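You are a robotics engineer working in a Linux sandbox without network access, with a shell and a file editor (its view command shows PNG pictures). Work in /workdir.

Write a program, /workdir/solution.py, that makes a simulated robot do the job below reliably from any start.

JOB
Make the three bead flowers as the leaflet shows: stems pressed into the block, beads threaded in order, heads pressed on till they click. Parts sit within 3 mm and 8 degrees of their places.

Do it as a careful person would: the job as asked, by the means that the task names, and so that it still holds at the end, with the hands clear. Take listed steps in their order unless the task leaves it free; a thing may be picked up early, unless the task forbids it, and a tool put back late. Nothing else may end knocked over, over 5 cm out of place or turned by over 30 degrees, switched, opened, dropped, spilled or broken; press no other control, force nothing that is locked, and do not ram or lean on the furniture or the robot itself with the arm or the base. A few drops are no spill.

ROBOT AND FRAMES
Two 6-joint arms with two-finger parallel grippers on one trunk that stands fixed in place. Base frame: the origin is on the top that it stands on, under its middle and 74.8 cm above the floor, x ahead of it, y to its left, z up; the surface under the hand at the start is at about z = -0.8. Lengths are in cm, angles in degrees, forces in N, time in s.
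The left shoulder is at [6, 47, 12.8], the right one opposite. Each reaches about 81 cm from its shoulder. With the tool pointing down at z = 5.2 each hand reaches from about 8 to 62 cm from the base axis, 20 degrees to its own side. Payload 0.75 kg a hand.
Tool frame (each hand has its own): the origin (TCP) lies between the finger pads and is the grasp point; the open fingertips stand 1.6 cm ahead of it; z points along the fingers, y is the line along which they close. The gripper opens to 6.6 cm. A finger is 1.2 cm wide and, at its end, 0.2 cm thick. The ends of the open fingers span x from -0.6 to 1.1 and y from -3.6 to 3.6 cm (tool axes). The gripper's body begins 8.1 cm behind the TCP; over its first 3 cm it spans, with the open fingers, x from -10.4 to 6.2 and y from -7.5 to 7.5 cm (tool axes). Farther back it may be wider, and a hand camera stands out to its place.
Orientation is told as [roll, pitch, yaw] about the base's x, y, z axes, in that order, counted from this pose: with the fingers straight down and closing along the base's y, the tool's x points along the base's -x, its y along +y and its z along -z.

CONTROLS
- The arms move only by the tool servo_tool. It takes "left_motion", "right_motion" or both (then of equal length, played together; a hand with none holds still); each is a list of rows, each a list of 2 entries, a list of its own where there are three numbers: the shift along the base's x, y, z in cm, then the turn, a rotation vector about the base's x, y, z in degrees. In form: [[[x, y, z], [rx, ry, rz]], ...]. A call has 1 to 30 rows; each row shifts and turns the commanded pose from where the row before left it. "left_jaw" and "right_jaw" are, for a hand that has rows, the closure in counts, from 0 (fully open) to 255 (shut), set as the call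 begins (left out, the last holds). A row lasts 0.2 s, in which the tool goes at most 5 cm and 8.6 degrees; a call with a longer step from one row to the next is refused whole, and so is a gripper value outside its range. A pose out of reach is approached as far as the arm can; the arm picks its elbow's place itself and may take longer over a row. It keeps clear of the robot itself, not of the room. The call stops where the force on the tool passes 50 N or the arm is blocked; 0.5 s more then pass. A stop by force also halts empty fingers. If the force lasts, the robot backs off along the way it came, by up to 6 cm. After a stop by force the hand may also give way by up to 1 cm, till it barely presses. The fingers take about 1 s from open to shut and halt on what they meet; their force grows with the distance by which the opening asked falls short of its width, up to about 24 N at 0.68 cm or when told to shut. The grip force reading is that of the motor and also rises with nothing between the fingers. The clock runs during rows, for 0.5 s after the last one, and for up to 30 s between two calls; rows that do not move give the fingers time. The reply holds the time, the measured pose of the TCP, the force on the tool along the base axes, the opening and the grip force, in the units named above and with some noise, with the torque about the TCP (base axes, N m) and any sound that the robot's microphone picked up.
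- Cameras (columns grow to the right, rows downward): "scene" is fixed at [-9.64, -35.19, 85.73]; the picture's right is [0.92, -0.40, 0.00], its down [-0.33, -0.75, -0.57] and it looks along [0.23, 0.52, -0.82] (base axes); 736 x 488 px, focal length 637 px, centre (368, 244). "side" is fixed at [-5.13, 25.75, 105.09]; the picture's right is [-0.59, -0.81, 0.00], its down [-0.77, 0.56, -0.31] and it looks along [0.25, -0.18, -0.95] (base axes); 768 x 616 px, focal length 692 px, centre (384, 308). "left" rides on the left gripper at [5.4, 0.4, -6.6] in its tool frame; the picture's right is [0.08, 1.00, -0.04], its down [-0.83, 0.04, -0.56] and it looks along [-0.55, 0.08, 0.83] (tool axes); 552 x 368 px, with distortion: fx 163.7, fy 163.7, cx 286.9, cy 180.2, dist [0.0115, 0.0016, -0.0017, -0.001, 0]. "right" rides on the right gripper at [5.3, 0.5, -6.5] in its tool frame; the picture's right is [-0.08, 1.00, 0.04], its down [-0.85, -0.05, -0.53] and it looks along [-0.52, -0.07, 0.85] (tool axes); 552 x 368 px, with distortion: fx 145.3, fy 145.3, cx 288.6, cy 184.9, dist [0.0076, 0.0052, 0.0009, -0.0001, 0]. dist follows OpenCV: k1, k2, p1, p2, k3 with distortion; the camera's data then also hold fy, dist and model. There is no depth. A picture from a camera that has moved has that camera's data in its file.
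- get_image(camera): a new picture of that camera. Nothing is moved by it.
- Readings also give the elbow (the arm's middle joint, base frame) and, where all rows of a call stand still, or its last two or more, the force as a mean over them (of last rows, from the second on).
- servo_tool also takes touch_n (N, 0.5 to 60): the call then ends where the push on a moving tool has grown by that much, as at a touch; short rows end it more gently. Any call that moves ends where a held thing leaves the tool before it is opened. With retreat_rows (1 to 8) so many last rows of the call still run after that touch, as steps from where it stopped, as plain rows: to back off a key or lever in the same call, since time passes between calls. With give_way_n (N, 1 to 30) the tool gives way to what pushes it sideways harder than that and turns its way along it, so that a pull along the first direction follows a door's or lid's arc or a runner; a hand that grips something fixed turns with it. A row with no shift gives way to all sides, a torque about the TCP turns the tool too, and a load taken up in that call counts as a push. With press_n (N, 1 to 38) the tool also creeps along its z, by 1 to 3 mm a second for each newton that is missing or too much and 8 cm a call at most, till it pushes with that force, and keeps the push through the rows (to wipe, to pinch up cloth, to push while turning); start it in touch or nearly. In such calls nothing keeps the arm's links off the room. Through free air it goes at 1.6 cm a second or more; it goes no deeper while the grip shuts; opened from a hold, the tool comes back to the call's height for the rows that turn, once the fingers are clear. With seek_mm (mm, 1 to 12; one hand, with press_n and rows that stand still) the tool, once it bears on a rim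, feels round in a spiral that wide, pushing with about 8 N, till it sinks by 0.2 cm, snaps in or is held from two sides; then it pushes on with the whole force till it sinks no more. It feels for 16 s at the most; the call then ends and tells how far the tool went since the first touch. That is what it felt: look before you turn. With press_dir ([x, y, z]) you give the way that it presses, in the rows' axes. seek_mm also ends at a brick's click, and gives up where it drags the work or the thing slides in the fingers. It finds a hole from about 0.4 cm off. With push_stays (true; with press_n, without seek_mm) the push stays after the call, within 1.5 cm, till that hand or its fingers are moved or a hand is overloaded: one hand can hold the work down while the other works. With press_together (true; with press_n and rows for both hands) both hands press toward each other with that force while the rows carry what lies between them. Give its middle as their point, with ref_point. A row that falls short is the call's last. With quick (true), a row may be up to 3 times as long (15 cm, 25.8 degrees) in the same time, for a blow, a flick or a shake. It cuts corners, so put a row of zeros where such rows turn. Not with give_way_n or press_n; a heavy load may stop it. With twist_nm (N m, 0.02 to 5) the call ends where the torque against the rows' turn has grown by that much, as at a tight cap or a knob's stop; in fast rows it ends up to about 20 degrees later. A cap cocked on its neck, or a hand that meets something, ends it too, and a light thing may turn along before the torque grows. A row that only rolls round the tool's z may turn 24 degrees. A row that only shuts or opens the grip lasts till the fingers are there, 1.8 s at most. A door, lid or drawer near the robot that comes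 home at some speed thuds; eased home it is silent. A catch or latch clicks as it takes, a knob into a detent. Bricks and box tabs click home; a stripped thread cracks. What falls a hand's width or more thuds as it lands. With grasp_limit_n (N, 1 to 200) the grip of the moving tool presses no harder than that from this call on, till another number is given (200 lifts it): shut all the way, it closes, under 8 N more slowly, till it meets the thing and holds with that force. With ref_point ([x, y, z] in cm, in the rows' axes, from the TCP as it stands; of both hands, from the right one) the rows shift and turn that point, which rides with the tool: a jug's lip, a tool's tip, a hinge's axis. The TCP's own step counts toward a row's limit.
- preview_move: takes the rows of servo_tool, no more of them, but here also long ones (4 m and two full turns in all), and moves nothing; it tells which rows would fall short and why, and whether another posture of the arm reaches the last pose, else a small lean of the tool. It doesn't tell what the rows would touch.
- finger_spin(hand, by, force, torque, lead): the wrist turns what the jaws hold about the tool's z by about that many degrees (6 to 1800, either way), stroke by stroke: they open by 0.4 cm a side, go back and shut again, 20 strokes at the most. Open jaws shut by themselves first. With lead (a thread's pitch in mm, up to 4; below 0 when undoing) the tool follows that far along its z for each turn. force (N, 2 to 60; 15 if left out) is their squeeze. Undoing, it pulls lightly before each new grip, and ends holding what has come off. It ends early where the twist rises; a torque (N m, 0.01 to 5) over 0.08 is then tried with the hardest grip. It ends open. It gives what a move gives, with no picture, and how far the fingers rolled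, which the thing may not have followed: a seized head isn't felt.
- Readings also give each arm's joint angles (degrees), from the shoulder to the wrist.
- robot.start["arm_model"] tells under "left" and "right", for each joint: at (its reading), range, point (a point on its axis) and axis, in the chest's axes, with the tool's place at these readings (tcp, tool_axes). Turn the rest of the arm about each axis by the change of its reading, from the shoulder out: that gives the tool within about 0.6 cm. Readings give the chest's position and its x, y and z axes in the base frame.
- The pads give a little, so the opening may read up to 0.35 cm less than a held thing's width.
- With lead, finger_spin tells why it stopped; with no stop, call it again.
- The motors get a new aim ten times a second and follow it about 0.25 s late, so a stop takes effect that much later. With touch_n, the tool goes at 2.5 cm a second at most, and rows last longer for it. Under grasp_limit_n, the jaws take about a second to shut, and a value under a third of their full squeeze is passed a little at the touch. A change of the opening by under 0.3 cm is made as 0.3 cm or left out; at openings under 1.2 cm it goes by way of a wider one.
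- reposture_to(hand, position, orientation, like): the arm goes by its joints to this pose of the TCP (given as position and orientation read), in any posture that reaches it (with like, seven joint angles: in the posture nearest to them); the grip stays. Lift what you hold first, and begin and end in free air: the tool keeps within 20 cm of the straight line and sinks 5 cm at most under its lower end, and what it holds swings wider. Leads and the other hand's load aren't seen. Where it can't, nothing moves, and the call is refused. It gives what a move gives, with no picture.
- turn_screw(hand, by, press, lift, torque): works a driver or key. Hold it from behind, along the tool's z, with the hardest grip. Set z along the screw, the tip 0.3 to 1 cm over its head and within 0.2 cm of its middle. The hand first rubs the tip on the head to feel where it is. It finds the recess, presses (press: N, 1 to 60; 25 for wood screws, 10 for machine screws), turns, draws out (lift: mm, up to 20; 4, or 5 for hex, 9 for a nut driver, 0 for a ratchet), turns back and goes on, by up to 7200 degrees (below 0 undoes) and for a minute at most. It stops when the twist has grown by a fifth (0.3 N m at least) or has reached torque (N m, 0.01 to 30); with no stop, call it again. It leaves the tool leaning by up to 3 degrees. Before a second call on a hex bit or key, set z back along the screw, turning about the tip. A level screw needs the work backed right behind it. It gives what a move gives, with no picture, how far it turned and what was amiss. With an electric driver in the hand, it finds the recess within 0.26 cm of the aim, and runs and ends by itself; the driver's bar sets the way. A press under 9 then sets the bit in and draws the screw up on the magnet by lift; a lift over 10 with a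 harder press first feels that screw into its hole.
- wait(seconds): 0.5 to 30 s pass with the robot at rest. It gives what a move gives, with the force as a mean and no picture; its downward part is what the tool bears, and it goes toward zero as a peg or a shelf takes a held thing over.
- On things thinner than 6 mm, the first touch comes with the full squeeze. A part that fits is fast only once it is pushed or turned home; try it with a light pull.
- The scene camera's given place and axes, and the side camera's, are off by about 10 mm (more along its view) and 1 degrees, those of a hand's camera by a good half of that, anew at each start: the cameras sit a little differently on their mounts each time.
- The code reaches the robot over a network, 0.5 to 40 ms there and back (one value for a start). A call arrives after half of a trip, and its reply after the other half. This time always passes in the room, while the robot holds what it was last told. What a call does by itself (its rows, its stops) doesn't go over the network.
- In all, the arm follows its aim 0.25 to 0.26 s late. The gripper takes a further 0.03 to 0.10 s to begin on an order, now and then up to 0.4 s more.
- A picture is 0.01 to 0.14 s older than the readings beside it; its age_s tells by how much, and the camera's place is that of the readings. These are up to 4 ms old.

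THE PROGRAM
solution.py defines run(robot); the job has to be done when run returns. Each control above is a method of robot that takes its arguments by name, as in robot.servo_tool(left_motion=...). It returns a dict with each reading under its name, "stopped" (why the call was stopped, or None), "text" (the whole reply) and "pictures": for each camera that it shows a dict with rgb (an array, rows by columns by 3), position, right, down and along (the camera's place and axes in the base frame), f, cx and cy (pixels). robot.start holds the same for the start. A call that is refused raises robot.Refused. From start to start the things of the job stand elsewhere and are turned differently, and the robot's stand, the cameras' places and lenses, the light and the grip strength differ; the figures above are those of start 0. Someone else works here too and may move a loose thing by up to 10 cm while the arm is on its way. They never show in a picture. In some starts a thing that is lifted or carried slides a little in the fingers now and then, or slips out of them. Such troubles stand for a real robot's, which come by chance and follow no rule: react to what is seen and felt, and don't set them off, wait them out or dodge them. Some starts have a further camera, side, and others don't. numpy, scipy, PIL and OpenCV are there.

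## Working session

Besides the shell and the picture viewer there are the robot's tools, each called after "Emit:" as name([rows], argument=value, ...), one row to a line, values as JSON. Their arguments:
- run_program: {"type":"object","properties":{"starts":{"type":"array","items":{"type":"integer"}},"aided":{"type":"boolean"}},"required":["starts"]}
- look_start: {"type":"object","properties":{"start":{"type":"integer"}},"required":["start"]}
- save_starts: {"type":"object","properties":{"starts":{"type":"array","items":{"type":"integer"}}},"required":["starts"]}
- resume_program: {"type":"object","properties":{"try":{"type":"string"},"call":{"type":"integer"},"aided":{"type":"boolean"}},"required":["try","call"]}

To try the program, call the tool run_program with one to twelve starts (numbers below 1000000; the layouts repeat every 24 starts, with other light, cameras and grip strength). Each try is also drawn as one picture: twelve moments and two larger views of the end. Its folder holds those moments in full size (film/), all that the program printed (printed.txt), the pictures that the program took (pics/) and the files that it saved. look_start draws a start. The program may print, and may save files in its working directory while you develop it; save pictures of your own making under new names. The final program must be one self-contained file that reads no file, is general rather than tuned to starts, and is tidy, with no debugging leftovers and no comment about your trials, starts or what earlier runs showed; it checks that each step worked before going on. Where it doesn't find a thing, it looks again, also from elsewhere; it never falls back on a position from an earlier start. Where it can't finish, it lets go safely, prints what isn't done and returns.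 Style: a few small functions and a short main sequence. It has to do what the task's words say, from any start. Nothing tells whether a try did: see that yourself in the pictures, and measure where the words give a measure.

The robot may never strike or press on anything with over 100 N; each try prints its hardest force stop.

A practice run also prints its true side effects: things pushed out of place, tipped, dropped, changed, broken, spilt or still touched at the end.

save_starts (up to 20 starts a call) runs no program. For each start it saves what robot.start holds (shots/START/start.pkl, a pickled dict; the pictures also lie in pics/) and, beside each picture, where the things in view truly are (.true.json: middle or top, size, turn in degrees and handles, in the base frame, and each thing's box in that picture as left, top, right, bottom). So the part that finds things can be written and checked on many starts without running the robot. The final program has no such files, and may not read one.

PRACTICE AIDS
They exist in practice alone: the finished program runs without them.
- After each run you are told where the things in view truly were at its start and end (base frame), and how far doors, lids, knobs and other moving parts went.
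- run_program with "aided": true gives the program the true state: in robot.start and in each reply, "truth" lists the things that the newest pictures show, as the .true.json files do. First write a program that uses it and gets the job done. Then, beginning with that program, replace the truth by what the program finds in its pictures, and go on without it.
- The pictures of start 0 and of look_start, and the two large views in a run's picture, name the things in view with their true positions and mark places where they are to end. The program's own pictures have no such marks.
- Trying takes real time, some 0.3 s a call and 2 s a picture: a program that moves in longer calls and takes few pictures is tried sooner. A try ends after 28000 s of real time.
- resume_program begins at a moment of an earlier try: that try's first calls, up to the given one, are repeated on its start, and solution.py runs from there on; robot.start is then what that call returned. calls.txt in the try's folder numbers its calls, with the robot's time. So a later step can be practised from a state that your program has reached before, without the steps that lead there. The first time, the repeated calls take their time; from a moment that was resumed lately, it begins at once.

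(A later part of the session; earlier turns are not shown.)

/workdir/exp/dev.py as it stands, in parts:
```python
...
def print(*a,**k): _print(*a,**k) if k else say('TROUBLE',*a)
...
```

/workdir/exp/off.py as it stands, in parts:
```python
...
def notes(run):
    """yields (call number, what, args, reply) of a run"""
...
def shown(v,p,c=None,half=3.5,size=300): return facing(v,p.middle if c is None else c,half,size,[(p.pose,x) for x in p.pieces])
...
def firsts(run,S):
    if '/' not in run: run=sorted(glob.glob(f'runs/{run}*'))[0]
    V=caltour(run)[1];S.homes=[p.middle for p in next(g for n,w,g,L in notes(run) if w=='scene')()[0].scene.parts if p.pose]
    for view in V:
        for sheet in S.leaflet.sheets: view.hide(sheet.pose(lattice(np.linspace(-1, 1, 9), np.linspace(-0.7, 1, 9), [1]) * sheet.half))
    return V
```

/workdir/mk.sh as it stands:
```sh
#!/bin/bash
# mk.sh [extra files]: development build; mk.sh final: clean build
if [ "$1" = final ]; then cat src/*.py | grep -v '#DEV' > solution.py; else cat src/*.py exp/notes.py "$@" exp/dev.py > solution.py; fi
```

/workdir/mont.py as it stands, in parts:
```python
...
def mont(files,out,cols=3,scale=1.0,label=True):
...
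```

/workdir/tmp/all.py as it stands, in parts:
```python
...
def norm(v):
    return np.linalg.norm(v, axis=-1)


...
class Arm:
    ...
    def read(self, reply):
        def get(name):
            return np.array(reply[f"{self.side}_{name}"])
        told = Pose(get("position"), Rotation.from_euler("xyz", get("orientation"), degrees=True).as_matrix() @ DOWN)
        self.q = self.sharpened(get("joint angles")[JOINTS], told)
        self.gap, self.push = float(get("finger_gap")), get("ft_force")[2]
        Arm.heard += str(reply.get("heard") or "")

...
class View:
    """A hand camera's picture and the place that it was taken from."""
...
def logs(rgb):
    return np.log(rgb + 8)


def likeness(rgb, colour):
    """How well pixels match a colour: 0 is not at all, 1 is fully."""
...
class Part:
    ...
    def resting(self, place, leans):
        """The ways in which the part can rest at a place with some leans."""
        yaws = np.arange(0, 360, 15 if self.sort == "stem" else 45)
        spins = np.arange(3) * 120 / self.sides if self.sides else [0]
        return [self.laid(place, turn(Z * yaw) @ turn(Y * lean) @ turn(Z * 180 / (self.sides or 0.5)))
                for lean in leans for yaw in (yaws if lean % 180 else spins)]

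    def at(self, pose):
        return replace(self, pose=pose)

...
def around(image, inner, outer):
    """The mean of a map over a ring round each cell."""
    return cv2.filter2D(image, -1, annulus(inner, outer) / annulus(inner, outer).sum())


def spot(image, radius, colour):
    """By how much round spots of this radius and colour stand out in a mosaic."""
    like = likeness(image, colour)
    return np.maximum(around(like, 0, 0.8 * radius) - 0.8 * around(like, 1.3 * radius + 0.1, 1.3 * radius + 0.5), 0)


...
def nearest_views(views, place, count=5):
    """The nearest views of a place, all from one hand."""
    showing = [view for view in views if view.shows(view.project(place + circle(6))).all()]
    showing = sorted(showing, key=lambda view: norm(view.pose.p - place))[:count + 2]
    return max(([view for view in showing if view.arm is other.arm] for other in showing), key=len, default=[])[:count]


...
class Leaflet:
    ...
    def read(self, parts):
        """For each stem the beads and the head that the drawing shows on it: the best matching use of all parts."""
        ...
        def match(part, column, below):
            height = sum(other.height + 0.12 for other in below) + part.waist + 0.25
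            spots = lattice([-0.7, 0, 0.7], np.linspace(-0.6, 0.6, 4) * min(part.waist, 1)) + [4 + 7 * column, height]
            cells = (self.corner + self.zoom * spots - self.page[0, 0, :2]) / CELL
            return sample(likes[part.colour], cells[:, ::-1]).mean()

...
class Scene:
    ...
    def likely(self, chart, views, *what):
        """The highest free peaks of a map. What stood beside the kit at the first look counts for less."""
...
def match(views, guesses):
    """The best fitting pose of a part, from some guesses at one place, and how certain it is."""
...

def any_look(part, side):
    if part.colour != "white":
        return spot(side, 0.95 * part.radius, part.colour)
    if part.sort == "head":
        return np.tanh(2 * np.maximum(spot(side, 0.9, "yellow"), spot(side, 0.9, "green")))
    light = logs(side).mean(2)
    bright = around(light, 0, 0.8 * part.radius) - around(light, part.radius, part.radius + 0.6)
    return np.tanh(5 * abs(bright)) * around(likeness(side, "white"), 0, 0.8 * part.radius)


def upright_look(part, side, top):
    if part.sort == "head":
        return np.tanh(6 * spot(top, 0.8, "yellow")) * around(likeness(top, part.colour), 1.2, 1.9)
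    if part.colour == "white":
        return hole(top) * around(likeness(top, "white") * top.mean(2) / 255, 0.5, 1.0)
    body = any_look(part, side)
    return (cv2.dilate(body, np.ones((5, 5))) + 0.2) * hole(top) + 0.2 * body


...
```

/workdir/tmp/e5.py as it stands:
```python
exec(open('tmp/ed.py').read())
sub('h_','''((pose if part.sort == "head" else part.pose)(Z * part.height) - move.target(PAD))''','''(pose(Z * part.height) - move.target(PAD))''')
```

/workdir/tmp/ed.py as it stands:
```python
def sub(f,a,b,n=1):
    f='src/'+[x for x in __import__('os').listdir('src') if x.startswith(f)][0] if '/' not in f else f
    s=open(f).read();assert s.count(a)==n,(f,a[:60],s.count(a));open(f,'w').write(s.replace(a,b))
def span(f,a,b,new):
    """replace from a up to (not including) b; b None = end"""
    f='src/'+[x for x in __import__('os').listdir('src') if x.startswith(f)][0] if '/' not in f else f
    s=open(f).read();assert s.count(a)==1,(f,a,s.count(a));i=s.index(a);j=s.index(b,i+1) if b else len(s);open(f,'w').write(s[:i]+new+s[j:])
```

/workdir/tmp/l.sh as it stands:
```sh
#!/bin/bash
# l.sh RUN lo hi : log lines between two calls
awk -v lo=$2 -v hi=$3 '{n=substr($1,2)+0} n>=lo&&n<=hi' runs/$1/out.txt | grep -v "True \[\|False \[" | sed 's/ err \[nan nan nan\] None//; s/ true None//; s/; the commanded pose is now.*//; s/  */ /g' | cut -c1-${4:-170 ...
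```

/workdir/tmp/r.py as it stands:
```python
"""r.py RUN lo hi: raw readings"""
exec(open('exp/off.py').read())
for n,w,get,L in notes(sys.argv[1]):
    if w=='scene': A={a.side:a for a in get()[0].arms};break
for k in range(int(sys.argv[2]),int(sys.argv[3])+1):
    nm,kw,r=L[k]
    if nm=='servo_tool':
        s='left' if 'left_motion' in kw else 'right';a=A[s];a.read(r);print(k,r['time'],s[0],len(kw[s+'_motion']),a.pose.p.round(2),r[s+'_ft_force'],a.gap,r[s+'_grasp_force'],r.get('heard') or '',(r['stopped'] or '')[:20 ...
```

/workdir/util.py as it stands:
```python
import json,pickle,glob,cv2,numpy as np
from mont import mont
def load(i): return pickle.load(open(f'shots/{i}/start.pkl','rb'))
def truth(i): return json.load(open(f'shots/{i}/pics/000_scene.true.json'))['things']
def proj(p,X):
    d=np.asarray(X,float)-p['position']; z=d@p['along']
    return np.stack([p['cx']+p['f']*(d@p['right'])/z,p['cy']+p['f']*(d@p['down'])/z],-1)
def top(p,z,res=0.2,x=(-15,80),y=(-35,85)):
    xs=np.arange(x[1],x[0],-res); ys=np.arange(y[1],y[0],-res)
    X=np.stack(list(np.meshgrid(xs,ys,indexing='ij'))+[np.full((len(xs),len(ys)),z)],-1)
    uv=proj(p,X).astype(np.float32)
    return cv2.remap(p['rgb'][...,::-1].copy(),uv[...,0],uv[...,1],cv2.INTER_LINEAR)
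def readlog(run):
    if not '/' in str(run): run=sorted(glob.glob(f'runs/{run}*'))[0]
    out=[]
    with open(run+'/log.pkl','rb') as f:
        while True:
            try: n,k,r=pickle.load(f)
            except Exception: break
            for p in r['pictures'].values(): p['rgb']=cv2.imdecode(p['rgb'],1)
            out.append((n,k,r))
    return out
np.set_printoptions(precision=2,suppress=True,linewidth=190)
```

```bash
cd /workdir; export OMP_NUM_THREADS=1 OPENBLAS_NUM_THREADS=1; head -1 tmp/d_after.txt | cut -c1-400; cat > tmp/bl.py <<'EOF'
exec(open('exp/off.py').read())
ims=[]
for run,N,name,c in [('runs/032_start73',229,'blue head',(23,20)),('runs/032_start86',409,'blue head',(43,6)),('runs/032_start73',229,'white bead',(7.4,7))]:
    B=None
    for n,w,get,L in notes(run):
        if w=='scene' and B is None: B=get()[0];A={a.side:a for a in B.arms};S=B.scene;S.first_views=firsts(run,S)
        elif w=='mark': lo=n
        elif w=='scene' and n==N: break
    V=[]
    for nm,k,r in L[lo:n]:
        if nm=='get_image': p=r['pictures'][k['camera']];V.append(View(dict(p,rgb=cv2.imdecode(p['rgb'],1)),A[k['camera']]))
        else: [a.read(r) for a in A.values()]
    p=[q for q in S.parts if str(q)==name][0]
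    for q in S.parts: q.pose=None
    lk=S.likely(part_map,V,p,S.table,False);i=np.argmin([norm(a[:2]-c) for a,b in lk]);place=lk[i][0];print(name,i,lk[i])
    if norm(place[:2]-c)>3: place=np.r_[c,S.table]
    for lean in p.leans:
        pose,sh=match(V,p.resting(place,[lean]));print(lean,pose.p.round(1),round(sh,2))
    ims+=[shown(v,p.at(pose),None,4,240) for v in (nearest_views(V,place+2*Z)*2)[:5]]
mont(ims,'tmp/a.png',5)
EOF
python tmp/bl.py
```

```text
73:229 81s T16 missing ['blue head'] ['LOST round bead [7.4, 7.0, 0.6] 76', 'TILT yellow stem 69/93', 'LOST forget-me-not head [22.1, 20.8, 0.9] 180'] other [('red head', 58, 45, 79), ('orange stem', 31, 35, 71)]
blue head 0 (array([23.  , 19.25, -0.24]), np.float64(0.8569146990776062))
0 [22.6 20.  -0.3] 0.07
49 [22.4 20.9  0.5] 0.17
90 [22.1 21.3  1. ] 0.44
180 [23.4 19.9  2.6] 0.14
blue head 0 (array([43.5 ,  6.25, -0.21]), np.float64(0.8334335684776306))
0 [44.3  7.3 -1.1] 0.37
49 [42.   7.1  0.5] 0.14
90 [44.5  7.6  2.5] 0.45
180 [44.3  7.3  2.7] 0.77
white bead 10 (array([ 3.75, 26.  , -0.24]), np.float64(0.5877079826424428))
0 [ 7.3  7.1 -1.1] 0.28
47 [7.1 6.5 0.3] 0.22
76 [6.9 8.2 0.3] 0.32
```

View /workdir/tmp/a.png

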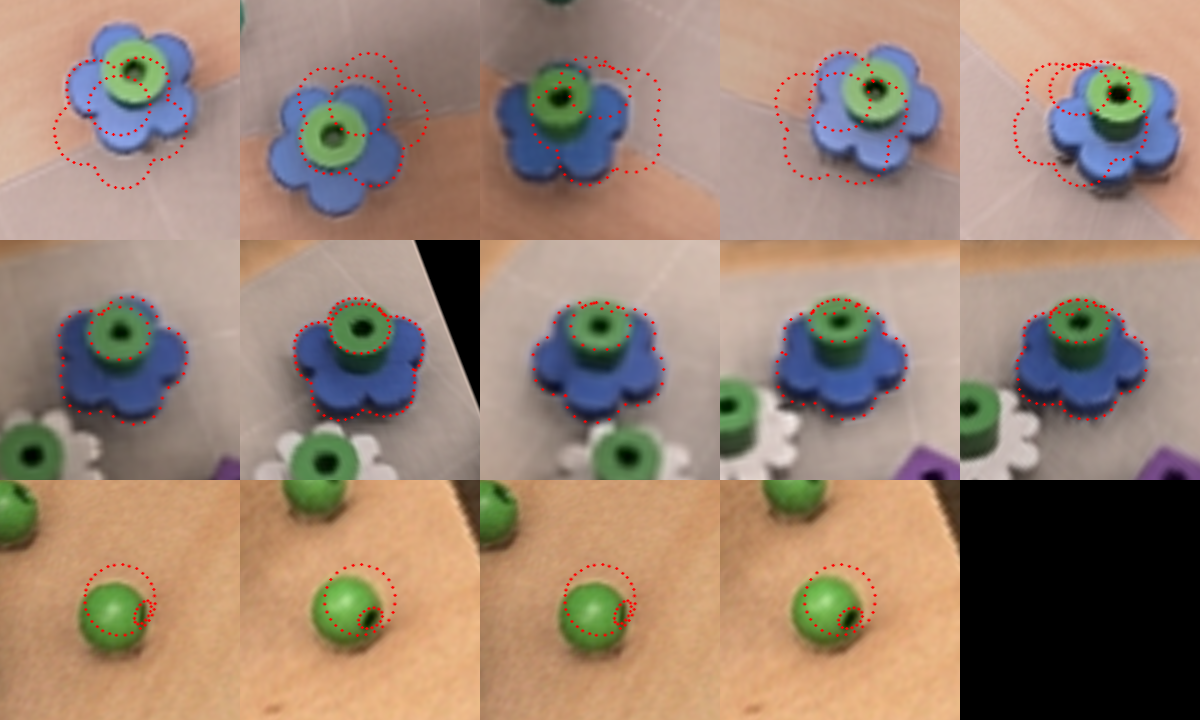

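```bash
cd /workdir; export OMP_NUM_THREADS=1 OPENBLAS_NUM_THREADS=1; python - <<'EOF'
exec(open('tmp/ed.py').read())
span('f_','def any_look(','def upright_look(','''def any_look(part, side):
    if part.sides > 4:
        middle = np.maximum(spot(side, 0.9, "yellow"), spot(side, 0.9, "green"))
        petals = 1 if part.colour == "white" else 2 * spot(side, 1.2 * part.radius, part.colour)
        return np.tanh(2 * middle + 0.5 * (part.colour != "white")) * petals
    if part.colour != "white":
        return spot(side, 0.95 * part.radius, part.colour)
    light = logs(side).mean(2)
    bright = around(light, 0, 0.8 * part.radius) - around(light, part.radius, part.radius + 0.6)
    return np.tanh(5 * abs(bright)) * around(likeness(side, "white"), 0, 0.8 * part.radius)


''')
EOF
sed -i "s/'white bead',(7.4/'green bead',(7.4/" tmp/bl.py; sed -i "s/\]:\$/,('runs\/032_start88',229,'blue head',(31,46))]:/" tmp/bl.py; python tmp/bl.py
```

```text
Traceback (most recent call last):
  File "/workdir/tmp/bl.py", line 10, in <module>
    for nm,k,r in L[lo:n,('runs/032_start88',229,'blue head',(31,46))]:
                  ~^^^^^^^^^^^^^^^^^^^^^^^^^^^^^^^^^^^^^^^^^^^^^^^^^^^
TypeError: list indices must be integers or slices, not tuple
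```

```bash
cd /workdir; export OMP_NUM_THREADS=1 OPENBLAS_NUM_THREADS=1; python - <<'EOF'
exec(open('tmp/ed.py').read())
span('f_','def any_look(','    light = logs(side)','''def any_look(part, side):
    if part.colour != "white":
        return spot(side, (1.2 if part.sides > 4 else 0.95) * part.radius, part.colour)
    if part.sort == "head":
        return np.tanh(2 * np.maximum(spot(side, 0.9, "yellow"), spot(side, 0.9, "green")))
''')
s=open('tmp/bl.py').read().replace("L[lo:n,('runs/032_start88',229,'blue head',(31,46))]","L[lo:n]");open('tmp/bl.py','w').write(s)
EOF
python tmp/bl.py
```

```text
blue head 0 (array([23.  , 19.75, -0.24]), np.float64(0.7222726941108704))
0 [22.6 20.9 -1.2] 0.38
49 [21.5 20.9  0.6] 0.25
90 [22.1 21.3  1.1] 0.44
180 [22.6 20.9  2.5] 0.85
blue head 0 (array([43.75,  6.75, -0.21]), np.float64(0.7279817461967468))
0 [44.3  7.3 -1. ] 0.37
49 [45.4  6.6 -0.3] 0.3
90 [44.4  7.7  2.5] 0.45
180 [44.3  7.3  2.7] 0.79
green bead 0 (array([ 8.  ,  7.  , -0.24]), np.float64(1.043066143989563))
0 [ 8.   7.1 -0.4] 0.5
47 [7.5 6.6 0. ] 0.6
76 [7.  6.9 0.4] 0.7
blue head 0 (array([31.25, 46.75, -1.06]), np.float64(0.35513201355934143))
0 [31.5 46.5 -1.1] 0.21
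49 [29.6 46.7  0. ] 0.37
90 [29.  46.6  1.4] 0.83
180 [30.7 47.   2.1] 0.09
```

```bash
cd /workdir; ./mk.sh; cp -r src tmp/src_041; cat > tmp/tr.sh <<'EOF'
#!/bin/bash
# tr.sh RUN : troubles of each try
for f in runs/$1_*/out.txt; do echo -n "$(echo $f | sed 's/.*start//; s/\/.*//') "; grep -c "are made" $f | tr '\n' ' '; grep "TROUBLE\|CRASH" $f | grep -v "are made" | sed 's/TROUBLE //; s/Trouble with //' | cut -c1-120 | head -6; echo; done | grep .
EOF
```

```text
(no output)
```

Emit:
run_program(starts=[168,169,170,171,172,173,174,175,176,177,178,179])

```text
start 168: the program ran to its end; ended at 1072 s after 1049 calls; force stops 0; side effects: none; picture: runs/041_start168/film.png
truly, at the start (base frame, cm): flower block middle [32.2, 12.3, 0.8], turned -107.0 degrees; round bead middle [21.5, -0.4, 0.3], turned 167.0 degrees; disc bead middle [13.6, 24.7, -0.2], turned -56.0 degrees; round bead middle [44.3, 11.0, 0.3], turned 152.0 degrees; cube bead middle [0.7, -9.6, 0.2], turned -97.0 degrees; round bead middle [24.9, -5.9, 0.3], turned -177.0 degrees; barrel bead middle [13.4, 11.3, 0.5], turned -71.0 degrees; disc bead middle [12.1, 32.5, -0.2], turned -151.0 degrees; round bead middle [16.1, -12.4, 0.3], turned 88.0 degrees; barrel bead middle [47.4, 20.3, 0.5], turned -8.0 degrees; round bead middle [14.4, 15.7, 0.3], turned 86.0 degrees; cube bead middle [29.2, 36.4, 0.2], turned 78.0 degrees; round bead middle [34.4, -19.0, 0.3], turned -108.0 degrees; short stem middle [45.5, 41.3, 4.4], turned -24.0 degrees; forget-me-not head middle [31.0, -3.0, 0.7], turned -91.0 degrees; long stem middle [50.4, 37.6, 6.7], turned -126.0 degrees
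truly, at the end (base frame, cm): flower block middle [32.8, 12.6, 0.8], turned -109.0 degrees; round bead middle [30.6, 5.9, 10.2], turned -150.0 degrees; disc bead middle [32.8, 12.6, 9.8], turned -36.0 degrees; round bead middle [35.1, 19.2, 6.8], turned -99.0 degrees; cube bead middle [30.6, 5.9, 8.2], turned -92.0 degrees; round bead middle [35.0, 19.2, 3.5], turned 153.0 degrees; barrel bead middle [32.7, 12.6, 7.9], turned -40.0 degrees; disc bead middle [35.0, 19.2, 5.2], turned -34.0 degrees; round bead middle [32.8, 12.5, 11.4], turned 119.0 degrees; barrel bead middle [30.6, 5.9, 3.8], turned -27.0 degrees; round bead middle [30.6, 5.9, 6.1], turned 87.0 degrees; cube bead middle [32.7, 12.5, 3.5], turned 39.0 degrees; round bead middle [32.8, 12.6, 5.5], turned -88.0 degrees; short stem middle [35.0, 19.3, 4.8], turned 1.0 degrees; forget-me-not head middle [35.0, 19.3, 9.6], turned -63.0 degrees; long stem middle [32.8, 12.6, 7.1], turned -165.0 degrees

start 169: the program ran to its end; ended at 920 s after 930 calls; force stops 0; side effects: none; picture: runs/041_start169/film.png
truly, at the start (base frame, cm): flower block middle [35.5, 9.1, 1.1], turned -101.0 degrees; round bead middle [27.0, -9.6, 0.5], turned -15.0 degrees; disc bead middle [25.7, 0.0, 0.1], turned -36.0 degrees; round bead middle [48.7, 23.0, 0.5], turned 5.0 degrees; cube bead middle [33.5, -16.0, 0.5], turned -13.0 degrees; round bead middle [13.3, 17.9, 0.5], turned -160.0 degrees; barrel bead middle [27.9, -15.9, 0.8], turned -102.0 degrees; disc bead middle [51.6, 55.1, 0.1], turned -91.0 degrees; round bead middle [45.6, 12.4, 0.5], turned 154.0 degrees; barrel bead middle [26.7, 25.2, 0.8], turned 25.0 degrees; round bead middle [31.1, 53.1, 0.5], turned -109.0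 degrees; cube bead middle [41.9, -2.2, 0.5], turned -154.0 degrees; round bead middle [22.5, 17.9, 0.5], turned -20.0 degrees; short stem middle [42.4, 44.0, 4.5], turned 129.0 degrees; forget-me-not head middle [21.3, 36.1, 0.9], turned -173.0 degrees; long stem middle [47.4, 41.1, 6.8], turned -119.0 degrees
truly, at the end (base frame, cm): flower block middle [35.6, 9.1, 1.0], turned -101.0 degrees; round bead middle [34.3, 2.3, 10.3], turned -3.0 degrees; disc bead middle [35.5, 9.2, 9.9], turned -59.0 degrees; round bead middle [34.2, 2.4, 6.2], turned -7.0 degrees; cube bead middle [35.6, 9.2, 3.6], turned 115.0 degrees; round bead middle [36.8, 15.9, 3.7], turned -127.0 degrees; barrel bead middle [35.5, 9.2, 8.0], turned -85.0 degrees; disc bead middle [36.8, 15.9, 5.3], turned -21.0 degrees; round bead middle [35.5, 9.1, 11.5], turned 98.0 degrees; barrel bead middle [34.2, 2.3, 3.9], turned 1.0 degrees; round bead middle [36.8, 15.9, 6.9], turned -111.0 degrees; cube bead middle [34.2, 2.3, 8.3], turned 150.0 degrees; round bead middle [35.6, 9.2, 5.6], turned -27.0 degrees; short stem middle [36.9, 15.9, 5.0], turned 124.0 degrees; forget-me-not head middle [36.9, 15.9, 9.7], turned -151.0 degrees; long stem middle [35.6, 9.1, 7.2], turned -161.0 degrees

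start 170: the program ran to its end; ended at 987 s after 971 calls; force stops 0; side effects: none; picture: runs/041_start170/film.png
truly, at the start (base frame, cm): flower block middle [29.8, 7.4, 1.2], turned 86.0 degrees; round bead middle [48.0, 35.5, 0.7], turned 52.0 degrees; disc bead middle [28.9, 23.5, 0.2], turned -7.0 degrees; round bead middle [30.6, -21.9, 0.7], turned 121.0 degrees; cube bead middle [38.8, 23.1, 0.6], turned 108.0 degrees; round bead middle [30.4, -11.5, 0.7], turned -14.0 degrees; barrel bead middle [16.7, 21.7, 0.9], turned -62.0 degrees; disc bead middle [21.3, 26.8, 0.2], turned 8.0 degrees; round bead middle [12.1, 11.6, 0.7], turned -12.0 degrees; barrel bead middle [8.4, 0.5, 0.9], turned -136.0 degrees; round bead middle [21.7, 13.3, 0.7], turned 90.0 degrees; cube bead middle [37.9, 13.2, 0.6], turned -154.0 degrees; round bead middle [12.8, -14.5, 0.7], turned 177.0 degrees; short stem middle [28.1, 45.8, 4.9], turned 124.0 degrees; forget-me-not head middle [40.0, 3.2, 1.1], turned 86.0 degrees; long stem middle [40.5, 42.9, 7.3], turned -103.0 degrees
truly, at the end (base frame, cm): flower block middle [29.9, 7.5, 1.2], turned 86.0 degrees; round bead middle [29.3, 0.3, 4.0], turned 13.0 degrees; disc bead middle [29.4, 0.3, 5.7], turned -34.0 degrees; round bead middle [30.5, 14.7, 6.7], turned 171.0 degrees; cube bead middle [30.5, 14.8, 8.8], turned 122.0 degrees; round bead middle [30.5, 14.7, 10.9], turned -11.0 degrees; barrel bead middle [29.9, 7.5, 8.5], turned -65.0 degrees; disc bead middle [29.9, 7.5, 10.5], turned 21.0 degrees; round bead middle [29.9, 7.5, 12.2], turned 15.0 degrees; barrel bead middle [30.5, 14.7, 4.2], turned 64.0 degrees; round bead middle [29.4, 0.3, 7.4], turned -124.0 degrees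; cube bead middle [29.9, 7.4, 3.9], turned 128.0 degrees; round bead middle [29.9, 7.5, 6.1], turned -161.0 degrees; short stem middle [29.4, 0.2, 5.3], turned 66.0 degrees; forget-me-not head middle [29.4, 0.2, 10.3], turned 57.0 degrees; long stem middle [29.9, 7.5, 7.7], turned -163.0 degrees

start 171: the program ran to its end; ended at 1090 s after 1084 calls; force stops 0; side effects: none; picture: runs/041_start171/film.png
truly, at the start (base frame, cm): flower block middle [36.2, 21.4, 0.9], turned 168.0 degrees; round bead middle [40.3, 40.3, 0.3], turned 8.0 degrees; disc bead middle [18.4, 3.7, -0.2], turned -74.0 degrees; round bead middle [46.2, -1.4, 0.3], turned 96.0 degrees; cube bead middle [37.3, -7.8, 0.2], turned 119.0 degrees; round bead middle [26.2, 11.4, 0.3], turned 149.0 degrees; barrel bead middle [10.8, -5.4, 0.5], turned 93.0 degrees; disc bead middle [18.2, 60.7, -0.2], turned -39.0 degrees; round bead middle [23.9, 40.8, 0.3], turned 11.0 degrees; barrel bead middle [7.5, 29.3, 0.5], turned 154.0 degrees; round bead middle [17.2, 13.1, 0.3], turned 142.0 degrees; cube bead middle [38.7, 12.4, 0.2], turned 10.0 degrees; round bead middle [30.9, 33.0, 0.3], turned -64.0 degrees; short stem middle [29.8, 55.5, 4.6], turned -80.0 degrees; forget-me-not head middle [36.4, 47.1, 0.7], turned -136.0 degrees; long stem middle [41.2, 61.9, 7.1], turned -60.0 degrees
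truly, at the end (base frame, cm): flower block middle [36.1, 21.4, 0.9], turned 168.0 degrees; round bead middle [36.1, 21.5, 5.8], turned -6.0 degrees; disc bead middle [36.1, 21.4, 10.4], turned -40.0 degrees; round bead middle [43.4, 20.0, 7.2], turned 41.0 degrees; cube bead middle [28.8, 22.9, 8.6], turned 131.0 degrees; round bead middle [28.8, 22.9, 10.8], turned 163.0 degrees; barrel bead middle [36.1, 21.4, 8.3], turned 136.0 degrees; disc bead middle [43.5, 19.9, 5.4], turned -117.0 degrees; round bead middle [36.1, 21.4, 12.1], turned 21.0 degrees; barrel bead middle [28.9, 23.0, 4.0], turned -51.0 degrees; round bead middle [28.7, 22.9, 6.5], turned 147.0 degrees; cube bead middle [36.2, 21.4, 3.6], turned 55.0 degrees; round bead middle [43.5, 20.0, 3.7], turned -96.0 degrees; short stem middle [43.5, 19.9, 5.1], turned -142.0 degrees; forget-me-not head middle [43.5, 19.9, 10.2], turned -162.0 degrees; long stem middle [36.1, 21.4, 7.5], turned -60.0 degrees

start 172: the program ran to its end; ended at 919 s after 915 calls; force stops 0; side effects: none; picture: runs/041_start172/film.png
truly, at the start (base frame, cm): flower block middle [24.2, 11.1, 1.2], turned 1.0 degrees; round bead middle [36.3, 55.5, 0.7], turned 165.0 degrees; disc bead middle [38.0, 1.9, 0.3], turned 169.0 degrees; round bead middle [30.8, -7.2, 0.7], turned -48.0 degrees; cube bead middle [40.8, 39.8, 0.7], turned 3.0 degrees; round bead middle [32.2, -1.8, 0.7], turned -133.0 degrees; barrel bead middle [26.9, -9.4, 1.0], turned 45.0 degrees; disc bead middle [26.2, 47.8, 0.3], turned -108.0 degrees; round bead middle [57.3, 49.1, 0.7], turned 83.0 degrees; barrel bead middle [22.1, 34.7, 1.0], turned -83.0 degrees; round bead middle [42.8, 11.3, 0.7], turned 4.0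 degrees; cube bead middle [47.6, 38.3, 0.7], turned -33.0 degrees; round bead middle [44.0, -12.4, 0.7], turned -134.0 degrees; short stem middle [35.3, 48.5, 4.7], turned 34.0 degrees; forget-me-not head middle [34.1, -13.5, 1.1], turned -19.0 degrees; long stem middle [46.5, 45.4, 7.0], turned -105.0 degrees
truly, at the end (base frame, cm): flower block middle [24.3, 11.0, 1.2], turned 2.0 degrees; round bead middle [24.2, 11.0, 5.8], turned 165.0 degrees; disc bead middle [24.3, 11.0, 10.0], turned -168.0 degrees; round bead middle [17.4, 10.7, 7.1], turned 0.0 degrees; cube bead middle [31.1, 11.2, 8.4], turned 50.0 degrees; round bead middle [31.1, 11.2, 10.4], turned -122.0 degrees; barrel bead middle [24.2, 11.0, 8.1], turned 42.0 degrees; disc bead middle [17.4, 10.7, 5.5], turned -157.0 degrees; round bead middle [24.2, 11.0, 11.6], turned 47.0 degrees; barrel bead middle [31.1, 11.2, 4.1], turned -89.0 degrees; round bead middle [31.1, 11.1, 6.4], turned -10.0 degrees; cube bead middle [24.3, 11.0, 3.8], turned -150.0 degrees; round bead middle [17.4, 10.7, 3.8], turned -25.0 degrees; short stem middle [17.4, 10.7, 5.1], turned -40.0 degrees; forget-me-not head middle [17.4, 10.7, 9.8], turned 144.0 degrees; long stem middle [24.3, 11.0, 7.4], turned -162.0 degrees

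start 173: the program ran to its end; ended at 878 s after 891 calls; force stops 0; side effects: none; picture: runs/041_start173/film.png
truly, at the start (base frame, cm): flower block middle [27.0, 21.3, 1.1], turned -88.0 degrees; round bead middle [33.6, 3.7, 0.6], turned -115.0 degrees; disc bead middle [20.0, 35.6, 0.1], turned 165.0 degrees; round bead middle [36.0, 28.7, 0.6], turned 138.0 degrees; cube bead middle [21.1, 5.3, 0.5], turned 97.0 degrees; round bead middle [40.6, 28.8, 0.6], turned 37.0 degrees; barrel bead middle [10.3, 32.1, 0.8], turned -6.0 degrees; disc bead middle [52.9, 50.6, 0.1], turned 87.0 degrees; round bead middle [25.7, 38.0, 0.6], turned -5.0 degrees; barrel bead middle [35.4, 15.4, 0.8], turned -159.0 degrees; round bead middle [9.1, 15.8, 0.6], turned 141.0 degrees; cube bead middle [9.4, -12.4, 0.5], turned -174.0 degrees; round bead middle [41.8, 3.5, 0.6], turned 114.0 degrees; short stem middle [29.8, 57.8, 4.8], turned 89.0 degrees; forget-me-not head middle [42.5, 11.8, 1.0], turned 98.0 degrees; long stem middle [35.8, 60.1, 7.2], turned -68.0 degrees
truly, at the end (base frame, cm): flower block middle [27.6, 21.3, 1.1], turned -87.0 degrees; round bead middle [27.9, 14.0, 10.8], turned -121.0 degrees; disc bead middle [27.2, 28.5, 5.6], turned 95.0 degrees; round bead middle [27.2, 28.6, 7.3], turned 122.0 degrees; cube bead middle [27.5, 21.3, 3.8], turned 125.0 degrees; round bead middle [27.2, 28.5, 3.9], turned 9.0 degrees; barrel bead middle [27.6, 21.3, 8.4], turned 50.0 degrees; disc bead middle [27.6, 21.3, 10.3], turned -23.0 degrees; round bead middle [27.6, 21.3, 12.0], turned -5.0 degrees; barrel bead middle [27.9, 14.1, 4.1], turned 151.0 degrees; round bead middle [28.0, 14.1, 6.6], turned 174.0 degrees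; cube bead middle [27.9, 14.1, 8.7], turned -151.0 degrees; round bead middle [27.6, 21.3, 5.9], turned 94.0 degrees; short stem middle [27.2, 28.5, 5.2], turned 67.0 degrees; forget-me-not head middle [27.2, 28.5, 10.2], turned 170.0 degrees; long stem middle [27.6, 21.3, 7.6], turned -60.0 degrees

start 174: the program ran to its end; ended at 1129 s after 1086 calls; force stops 0; side effects: none; picture: runs/041_start174/film.png
truly, at the start (base frame, cm): flower block middle [29.5, 16.5, 1.3], turned 162.0 degrees; round bead middle [56.2, 38.2, 0.7], turned -53.0 degrees; disc bead middle [11.9, 1.1, 0.3], turned 31.0 degrees; round bead middle [26.9, 42.1, 0.7], turned -93.0 degrees; cube bead middle [31.3, -15.0, 0.7], turned 156.0 degrees; round bead middle [35.9, -6.4, 0.7], turned 144.0 degrees; barrel bead middle [11.1, 35.0, 1.0], turned 50.0 degrees; disc bead middle [19.8, 32.8, 0.3], turned -178.0 degrees; round bead middle [19.0, -7.5, 0.7], turned -146.0 degrees; barrel bead middle [26.1, 1.8, 1.0], turned -36.0 degrees; round bead middle [10.5, -4.1, 0.7], turned -2.0 degrees; cube bead middle [42.7, -12.7, 0.7], turned 79.0 degrees; round bead middle [34.2, -10.9, 0.7], turned -171.0 degrees; short stem middle [31.3, 54.6, 5.0], turned 105.0 degrees; forget-me-not head middle [43.7, 27.2, 1.2], turned -10.0 degrees; long stem middle [37.2, 52.6, 7.5], turned -108.0 degrees
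truly, at the end (base frame, cm): flower block middle [29.4, 21.7, 1.3], turned -154.0 degrees; round bead middle [36.0, 25.0, 4.1], turned -111.0 degrees; disc bead middle [29.4, 21.7, 10.7], turned 15.0 degrees; round bead middle [36.1, 24.9, 7.6], turned -70.0 degrees; cube bead middle [29.4, 21.8, 4.1], turned 133.0 degrees; round bead middle [22.7, 18.5, 11.2], turned 160.0 degrees; barrel bead middle [29.4, 21.7, 8.7], turned 86.0 degrees; disc bead middle [36.0, 24.9, 5.8], turned -94.0 degrees; round bead middle [29.4, 21.7, 12.4], turned -120.0 degrees; barrel bead middle [22.7, 18.5, 4.4], turned -42.0 degrees; round bead middle [22.7, 18.5, 6.9], turned 4.0 degrees; cube bead middle [22.8, 18.5, 9.0], turned -68.0 degrees; round bead middle [29.3, 21.7, 6.2], turned -153.0 degrees; short stem middle [36.0, 24.9, 5.5], turned 169.0 degrees; forget-me-not head middle [36.0, 24.9, 10.5], turned -57.0 degrees; long stem middle [29.4, 21.7, 7.9], turned -64.0 degrees

start 175: the program ran to its end; ended at 1061 s after 1015 calls; force stops 0; side effects: none; picture: runs/041_start175/film.png
truly, at the start (base frame, cm): flower block middle [33.6, 4.7, 0.9], turned -12.0 degrees; round bead middle [40.9, -4.4, 0.4], turned 43.0 degrees; disc bead middle [17.1, 21.4, 0.0], turned 73.0 degrees; round bead middle [35.1, -11.8, 0.4], turned 132.0 degrees; cube bead middle [39.1, 20.7, 0.4], turned -10.0 degrees; round bead middle [21.7, 28.2, 0.4], turned 18.0 degrees; barrel bead middle [29.3, -17.0, 0.7], turned 20.0 degrees; disc bead middle [50.7, 46.1, 0.0], turned 52.0 degrees; round bead middle [30.2, -7.9, 0.4], turned 141.0 degrees; barrel bead middle [18.6, 8.2, 0.7], turned 37.0 degrees; round bead middle [27.1, -4.8, 0.4], turned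 -129.0 degrees; cube bead middle [38.4, -19.6, 0.4], turned -128.0 degrees; round bead middle [26.0, 17.7, 0.4], turned 8.0 degrees; short stem middle [43.3, 34.6, 4.3], turned 89.0 degrees; forget-me-not head middle [53.3, -22.3, 0.8], turned -50.0 degrees; long stem middle [54.5, 34.9, 6.5], turned -88.0 degrees
truly, at the end (base frame, cm): flower block middle [33.7, 3.9, 0.9], turned -12.0 degrees; round bead middle [27.2, 5.2, 3.4], turned 63.0 degrees; disc bead middle [33.7, 3.9, 9.3], turned 73.0 degrees; round bead middle [27.3, 5.2, 6.5], turned 180.0 degrees; cube bead middle [40.2, 2.6, 7.8], turned -51.0 degrees; round bead middle [33.8, 3.9, 5.3], turned 40.0 degrees; barrel bead middle [33.7, 3.9, 7.5], turned 45.0 degrees; disc bead middle [27.2, 5.2, 5.0], turned 71.0 degrees; round bead middle [33.7, 3.9, 10.9], turned 145.0 degrees; barrel bead middle [40.2, 2.5, 3.7], turned 78.0 degrees; round bead middle [40.2, 2.6, 5.9], turned -128.0 degrees; cube bead middle [33.6, 3.9, 3.4], turned -22.0 degrees; round bead middle [40.2, 2.6, 9.8], turned 9.0 degrees; forget-me-not head middle [27.2, 5.3, 9.2], turned -46.0 degrees; long stem middle [33.7, 3.9, 6.8], turned -129.0 degrees; tulip head middle [33.7, 3.9, 14.4], turned -43.0 degrees

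start 176: the program ran to its end; ended at 931 s after 941 calls; force stops 0; side effects: none; picture: runs/041_start176/film.png
truly, at the start (base frame, cm): flower block middle [27.0, 20.6, 1.4], turned 166.0 degrees; round bead middle [21.5, 11.3, 0.8], turned 34.0 degrees; disc bead middle [34.4, -11.7, 0.3], turned 23.0 degrees; round bead middle [48.7, 38.2, 0.8], turned 70.0 degrees; cube bead middle [50.1, 27.4, 0.8], turned 70.0 degrees; round bead middle [26.1, 6.4, 0.8], turned -100.0 degrees; barrel bead middle [26.9, 11.4, 1.1], turned 0.0 degrees; disc bead middle [37.6, 33.2, 0.3], turned -108.0 degrees; round bead middle [26.7, 29.1, 0.8], turned -39.0 degrees; barrel bead middle [43.7, 11.0, 1.1], turned -122.0 degrees; round bead middle [34.1, -7.1, 0.8], turned 117.0 degrees; cube bead middle [15.2, 8.9, 0.8], turned -6.0 degrees; round bead middle [32.5, -3.2, 0.8], turned -111.0 degrees; short stem middle [49.1, 46.6, 5.2], turned -58.0 degrees; forget-me-not head middle [44.1, 1.7, 1.3], turned -154.0 degrees; long stem middle [55.2, 44.8, 7.7], turned -106.0 degrees
truly, at the end (base frame, cm): flower block middle [27.1, 20.6, 1.4], turned 166.0 degrees; round bead middle [34.5, 18.8, 4.3], turned 26.0 degrees; disc bead middle [27.1, 20.6, 11.0], turned 20.0 degrees; round bead middle [34.5, 18.8, 7.8], turned -20.0 degrees; cube bead middle [27.1, 20.6, 4.2], turned 57.0 degrees; round bead middle [27.1, 20.6, 6.4], turned -81.0 degrees; barrel bead middle [27.2, 20.6, 8.9], turned 82.0 degrees; disc bead middle [34.4, 18.7, 6.0], turned -118.0 degrees; round bead middle [27.2, 20.7, 12.7], turned -159.0 degrees; barrel bead middle [19.9, 22.4, 4.5], turned -118.0 degrees; round bead middle [19.9, 22.4, 7.1], turned 88.0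 degrees; cube bead middle [19.8, 22.4, 9.3], turned 23.0 degrees; round bead middle [19.9, 22.4, 11.5], turned -80.0 degrees; short stem middle [34.5, 18.8, 5.7], turned -117.0 degrees; forget-me-not head middle [34.5, 18.8, 10.8], turned -133.0 degrees; long stem middle [27.1, 20.6, 8.1], turned -166.0 degrees

start 177: the program ran to its end; ended at 932 s after 937 calls; force stops 0; side effects: none; picture: runs/041_start177/film.png
truly, at the start (base frame, cm): flower block middle [18.7, 21.6, 1.0], turned -106.0 degrees; round bead middle [34.7, 20.9, 0.4], turned 147.0 degrees; disc bead middle [31.1, 11.9, -0.1], turned 31.0 degrees; round bead middle [48.4, 53.9, 0.4], turned -104.0 degrees; cube bead middle [8.2, 10.7, 0.3], turned -99.0 degrees; round bead middle [31.3, 6.3, 0.4], turned 1.0 degrees; barrel bead middle [43.9, 37.5, 0.6], turned 174.0 degrees; disc bead middle [25.9, 40.5, -0.1], turned -17.0 degrees; round bead middle [42.6, 17.2, 0.4], turned -24.0 degrees; barrel bead middle [49.6, 12.5, 0.6], turned -150.0 degrees; round bead middle [54.3, 52.0, 0.4], turned -59.0 degrees; cube bead middle [36.5, 1.2, 0.3], turned 167.0 degrees; round bead middle [29.7, -5.7, 0.4], turned 85.0 degrees; short stem middle [21.7, 55.5, 4.8], turned 94.0 degrees; forget-me-not head middle [28.3, 47.6, 0.8], turned -152.0 degrees; long stem middle [33.8, 60.7, 7.3], turned -66.0 degrees
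truly, at the end (base frame, cm): flower block middle [18.6, 21.3, 1.0], turned -106.0 degrees; round bead middle [18.7, 21.3, 6.0], turned 123.0 degrees; disc bead middle [20.7, 28.6, 5.6], turned 6.0 degrees; round bead middle [20.7, 28.6, 7.4], turned -75.0 degrees; cube bead middle [16.6, 14.1, 8.8], turned 17.0 degrees; round bead middle [16.5, 14.0, 11.0], turned -11.0 degrees; barrel bead middle [18.6, 21.4, 8.5], turned 146.0 degrees; disc bead middle [18.6, 21.3, 10.6], turned 5.0 degrees; round bead middle [18.7, 21.3, 12.3], turned 18.0 degrees; barrel bead middle [16.5, 14.1, 4.1], turned -170.0 degrees; round bead middle [16.5, 14.0, 6.6], turned -169.0 degrees; cube bead middle [18.6, 21.3, 3.8], turned 125.0 degrees; round bead middle [20.7, 28.6, 3.8], turned 103.0 degrees; forget-me-not head middle [20.7, 28.6, 10.4], turned 159.0 degrees; long stem middle [18.6, 21.3, 7.7], turned -83.0 degrees; tulip head middle [18.6, 21.3, 16.3], turned -100.0 degrees

start 178: the program ran to its end; ended at 994 s after 1007 calls; force stops 0; side effects: none; picture: runs/041_start178/film.png
truly, at the start (base frame, cm): flower block middle [32.9, 19.2, 1.1], turned -106.0 degrees; round bead middle [44.8, 15.5, 0.5], turned -51.0 degrees; disc bead middle [25.1, -12.9, 0.1], turned 160.0 degrees; round bead middle [18.4, 33.0, 0.5], turned 78.0 degrees; cube bead middle [41.9, -12.0, 0.5], turned 25.0 degrees; round bead middle [14.0, 8.8, 0.5], turned 103.0 degrees; barrel bead middle [8.8, -7.5, 0.8], turned 163.0 degrees; disc bead middle [44.2, 31.0, 0.1], turned 87.0 degrees; round bead middle [44.6, 8.4, 0.5], turned -163.0 degrees; barrel bead middle [36.7, -0.6, 0.8], turned -104.0 degrees; round bead middle [19.0, 22.7, 0.5], turned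 -178.0 degrees; cube bead middle [36.9, 54.0, 0.5], turned -177.0 degrees; round bead middle [26.8, 0.2, 0.5], turned 89.0 degrees; short stem middle [36.0, 45.7, 4.5], turned 4.0 degrees; forget-me-not head middle [33.1, 35.1, 0.9], turned -102.0 degrees; long stem middle [41.4, 44.1, 6.7], turned -105.0 degrees
truly, at the end (base frame, cm): flower block middle [32.9, 19.2, 1.1], turned -107.0 degrees; round bead middle [34.9, 25.6, 3.6], turned -51.0 degrees; disc bead middle [32.9, 19.2, 9.7], turned -170.0 degrees; round bead middle [31.0, 12.6, 6.2], turned 70.0 degrees; cube bead middle [33.0, 19.2, 3.6], turned 40.0 degrees; round bead middle [32.9, 19.1, 5.6], turned 126.0 degrees; barrel bead middle [33.0, 19.2, 7.8], turned -123.0 degrees; disc bead middle [34.8, 25.6, 5.2], turned 85.0 degrees; round bead middle [33.0, 19.2, 11.3], turned -156.0 degrees; barrel bead middle [31.0, 12.7, 3.9], turned -82.0 degrees; round bead middle [34.8, 25.6, 6.8], turned -130.0 degrees; cube bead middle [30.9, 12.6, 8.1], turned -114.0 degrees; round bead middle [31.0, 12.7, 10.1], turned 140.0 degrees; short stem middle [34.9, 25.7, 4.9], turned 11.0 degrees; forget-me-not head middle [34.9, 25.7, 9.5], turned -120.0 degrees; long stem middle [32.9, 19.2, 7.1], turned -145.0 degrees

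start 179: the program ran to its end; ended at 946 s after 956 calls; force stops 0; side effects: none; picture: runs/041_start179/film.png
truly, at the start (base frame, cm): flower block middle [29.1, 20.8, 1.1], turned -83.0 degrees; round bead middle [32.0, 3.1, 0.5], turned -142.0 degrees; disc bead middle [24.9, -11.6, 0.0], turned -150.0 degrees; round bead middle [25.8, 37.7, 0.5], turned -47.0 degrees; cube bead middle [53.3, -0.5, 0.5], turned 36.0 degrees; round bead middle [14.9, 13.5, 0.5], turned -40.0 degrees; barrel bead middle [15.8, -12.5, 0.8], turned 4.0 degrees; disc bead middle [32.5, 57.6, 0.0], turned -5.0 degrees; round bead middle [14.6, 23.6, 0.5], turned 22.0 degrees; barrel bead middle [38.5, 39.1, 0.8], turned -107.0 degrees; round bead middle [40.7, 28.0, 0.5], turned -132.0 degrees; cube bead middle [37.0, 19.2, 0.5], turned -30.0 degrees; round bead middle [26.2, -0.3, 0.5], turned 158.0 degrees; short stem middle [36.2, 48.0, 4.7], turned 31.0 degrees; forget-me-not head middle [20.8, 3.0, 0.9], turned 141.0 degrees; long stem middle [47.6, 53.0, 7.1], turned -66.0 degrees
truly, at the end (base frame, cm): flower block middle [29.3, 20.4, 1.1], turned -84.0 degrees; round bead middle [28.5, 27.5, 3.8], turned -113.0 degrees; disc bead middle [29.2, 20.3, 10.2], turned -123.0 degrees; round bead middle [30.0, 13.2, 6.4], turned -50.0 degrees; cube bead middle [30.1, 13.3, 8.5], turned 74.0 degrees; round bead middle [29.3, 20.4, 5.8], turned -30.0 degrees; barrel bead middle [29.2, 20.4, 8.2], turned -4.0 degrees; disc bead middle [28.5, 27.5, 5.5], turned -49.0 degrees; round bead middle [29.3, 20.4, 11.9], turned 46.0 degrees; barrel bead middle [30.0, 13.3, 4.0], turned -110.0 degrees; round bead middle [28.5, 27.4, 7.1], turned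 -157.0 degrees; cube bead middle [29.2, 20.4, 3.7], turned -6.0 degrees; round bead middle [30.0, 13.2, 10.6], turned 157.0 degrees; short stem middle [28.5, 27.5, 5.1], turned -8.0 degrees; forget-me-not head middle [28.5, 27.5, 10.0], turned 145.0 degrees; long stem middle [29.3, 20.4, 7.5], turned -124.0 degrees
```

```bash
cd /workdir; sh tmp/tr.sh 041
```

```text
168 1 [318 330s] the pink bead: the fingers have no good hold of the pink bead
169 1 
170 1 
171 1 [280 296s] the orange bead: the robot is in its own way
[344 375s] the orange bead: the robot is in its own way
172 1 
173 1 
174 1 [609 635s] the purple bead: the block is no longer where it was
175 1 [350 374s] the pink bead: the fingers have no good hold of the pink bead
176 1 
177 1 [316 326s] the pink bead: the fingers have no good hold of the pink bead
178 1 [648 631s] the yellow bead: the fingers have no good hold of the yellow bead
179 1 [535 524s] the purple bead: the fingers have no good hold of the purple bead
```

```bash
cd /workdir; export OMP_NUM_THREADS=1; sh tmp/l.sh 041_start174 520 612 150 | head -50; python tmp/r.py 041_start174 574 609
```

```text
[520 541s] sits 3 moved [-0.1 0.04 0.16] lean 0.37 cert 0.74
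[520 541s] MOVE green bead left mount 3.75 [35.91 -5.8 1.84] 20 -> [22.19 19.09 13.63] 20
[527 548s] see 3 moved [-0.04 -0.42 0.07] lean 0.12 cert 0.76
[533 554s] grip miss [-0.26 0.04 -0.25] gap 2.43 2.54 push 1.80
[541 562s] hold 3 mid [-0.04 -0.02 0.03] turn [ 0. -0.1 -0. ] cert 0.68
[541 562s] column [-0.24 0.09 0.18] lean [-0.3 -1.1] share 0.77 [1. 0. 0.8 0.8 0.5]
[547 567s] OVER (0, 0) col [-0.03 -0.01] miss [ 0.03 -0.02 0.22]
[554 573s] probe -0.14/1 -0.33/1 -0.66/0 -0.94/1 -1.20/1 -1.59/0 -1.93/1
[555 574s] in [0.09 0.01 0.08] push 2.90 gap 2.43
[563 581s] sits 3 moved [ 0.09 -0.04 -0.03] lean 1.12 cert 0.85
[563 581s] MOVE purple bead right shift 6.92 [ 31.49 -14.35 1.84] 0 -> [30.67 -1.25 1.87] 0
[571 591s] see 3 moved [0.21 0.27 0.04] lean 0.03 cert 0.66
[577 597s] grip miss [ 0.05 0.03 -0.03] gap 1.96 2.07 push 2.70
[580 601s] hold 1 mid [-0.17 -0.17 0.13] turn [-0.2 0.2 0.2] cert 0.59
[585 606s] put [-0.02 -0. -0.1 ] push 4.30 gap 1.96
[587 608s] MOVE purple bead left mount 2.82 [30.56 -1.56 1.9 ] 10 -> [29.32 16.45 9.69] 10
[595 620s] see 3 moved [-0.21 -0.69 -0.09] lean 0.16 cert 0.73
[601 627s] grip miss [ 0. 0.01 -0.05] gap 1.96 2.07 push 2.60
[609 635s] hold 3 mid [-0.2 -0.01 0.14] turn [ 0.2 -0.3 0. ] cert 0.69
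[609 635s] column [-0.12 -0.1 0. ] lean [-0. 0.] share 0.03 [0. 0. 0.]
[609 635s] TROUBLE Trouble with the purple bead: the block is no longer where it was
574 594.4 r 1 [ 31.68 -14.1    2.73] [0.9, 0.8, 2.5] 3.76 0.0  
575 595.2 r 1 [ 31.66 -14.11   2.3 ] [1.3, 1.3, 2.3] 3.76 0.0  
576 595.9 r 1 [ 31.73 -14.03   1.91] [1.8, 0.7, 2.4] 3.76 0.0  
577 597.4 r 3 [ 31.73 -14.04   1.85] [0.8, 0.9, 2.7] 1.96 26.4  
578 599.3 r 6 [ 31.54 -14.19   7.38] [0.1, -0.2, -3.3] 1.96 26.3  
579 600.7 r 4 [30.55 -1.39  7.96] [-4.1, -6.7, -1.6] 1.96 26.1  
581 602.5 r 3 [30.47 -1.25  3.71] [0.9, 1.2, 2.0] 1.96 26.1  
582 603.2 r 1 [30.5  -1.24  3.08] [1.4, 0.7, 2.3] 1.96 25.9  
583 604.0 r 1 [30.45 -1.21  2.58] [0.6, -0.3, 2.0] 1.96 26.0  
584 604.7 r 1 [30.45 -1.32  2.21] [0.3, 0.4, 1.3] 1.96 26.5  
585 605.5 r 1 [30.43 -1.26  1.87] [-0.6, -0.7, 4.3] 1.96 26.5  
586 606.8 r 3 [30.28 -1.28  1.5 ] [-0.3, -1.3, 1.4] 4.17 0.0  
587 608.1 r 4 [30.2  -1.4   7.27] [-0.4, -0.1, -4.0] 4.17 0.0  
588 611.9 r 15 [ 30.08 -44.96  25.11] [3.6, 1.1, 1.3] 6.56 0.1  
589 615.7 l 16 [30.42 -1.41  8.11] [-3.2, 6.1, 0.0] 3.81 0.1  
590 617.0 l 3 [37.82 -1.88  7.07] [-4.3, 8.2, -0.2] 3.81 0.0  
592 618.6 l 3 [30.82 -5.11  6.43] [4.3, -10.0, -0.6] 3.81 0.1  
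594 620.0 l 2 [30.94 -1.22  6.5 ] [4.4, -6.2, -0.1] 3.81 0.0  
596 622.0 l 2 [30.51 -2.05  3.6 ] [0.6, -1.1, 2.8] 3.81 0.1  
597 622.9 l 1 [30.41 -2.16  3.04] [-0.3, -0.4, 2.3] 3.81 0.1  
598 623.6 l 1 [30.35 -2.11  2.48] [-1.1, 2.0, 1.5] 3.81 0.0  
599 624.5 l 1 [30.4  -2.38  2.33] [0.9, 0.1, 2.0] 3.81 0.0  
600 625.2 l 1 [30.33 -2.33  1.91] [-0.2, -0.3, 1.6] 3.81 0.0  
601 627.0 l 3 [30.36 -2.26  1.76] [1.6, -1.7, 2.6] 1.96 25.8  
602 628.7 l 6 [30.18 -2.22  7.08] [0.5, -0.7, -3.6] 1.96 25.7  
603 630.7 l 6 [29.51 16.79 21.15] [2.3, -4.7, 1.5] 1.96 26.2  
604 631.9 l 3 [35.69 13.9  21.13] [-4.7, 3.7, -2.4] 1.96 26.0  
606 633.5 l 3 [28.6  12.91 21.17] [3.6, -4.2, 1.1] 1.96 26.1  
608 634.9 l 2 [29.61 16.7  21.2 ] [2.1, -3.3, 1.1] 1.96 26.6  
```

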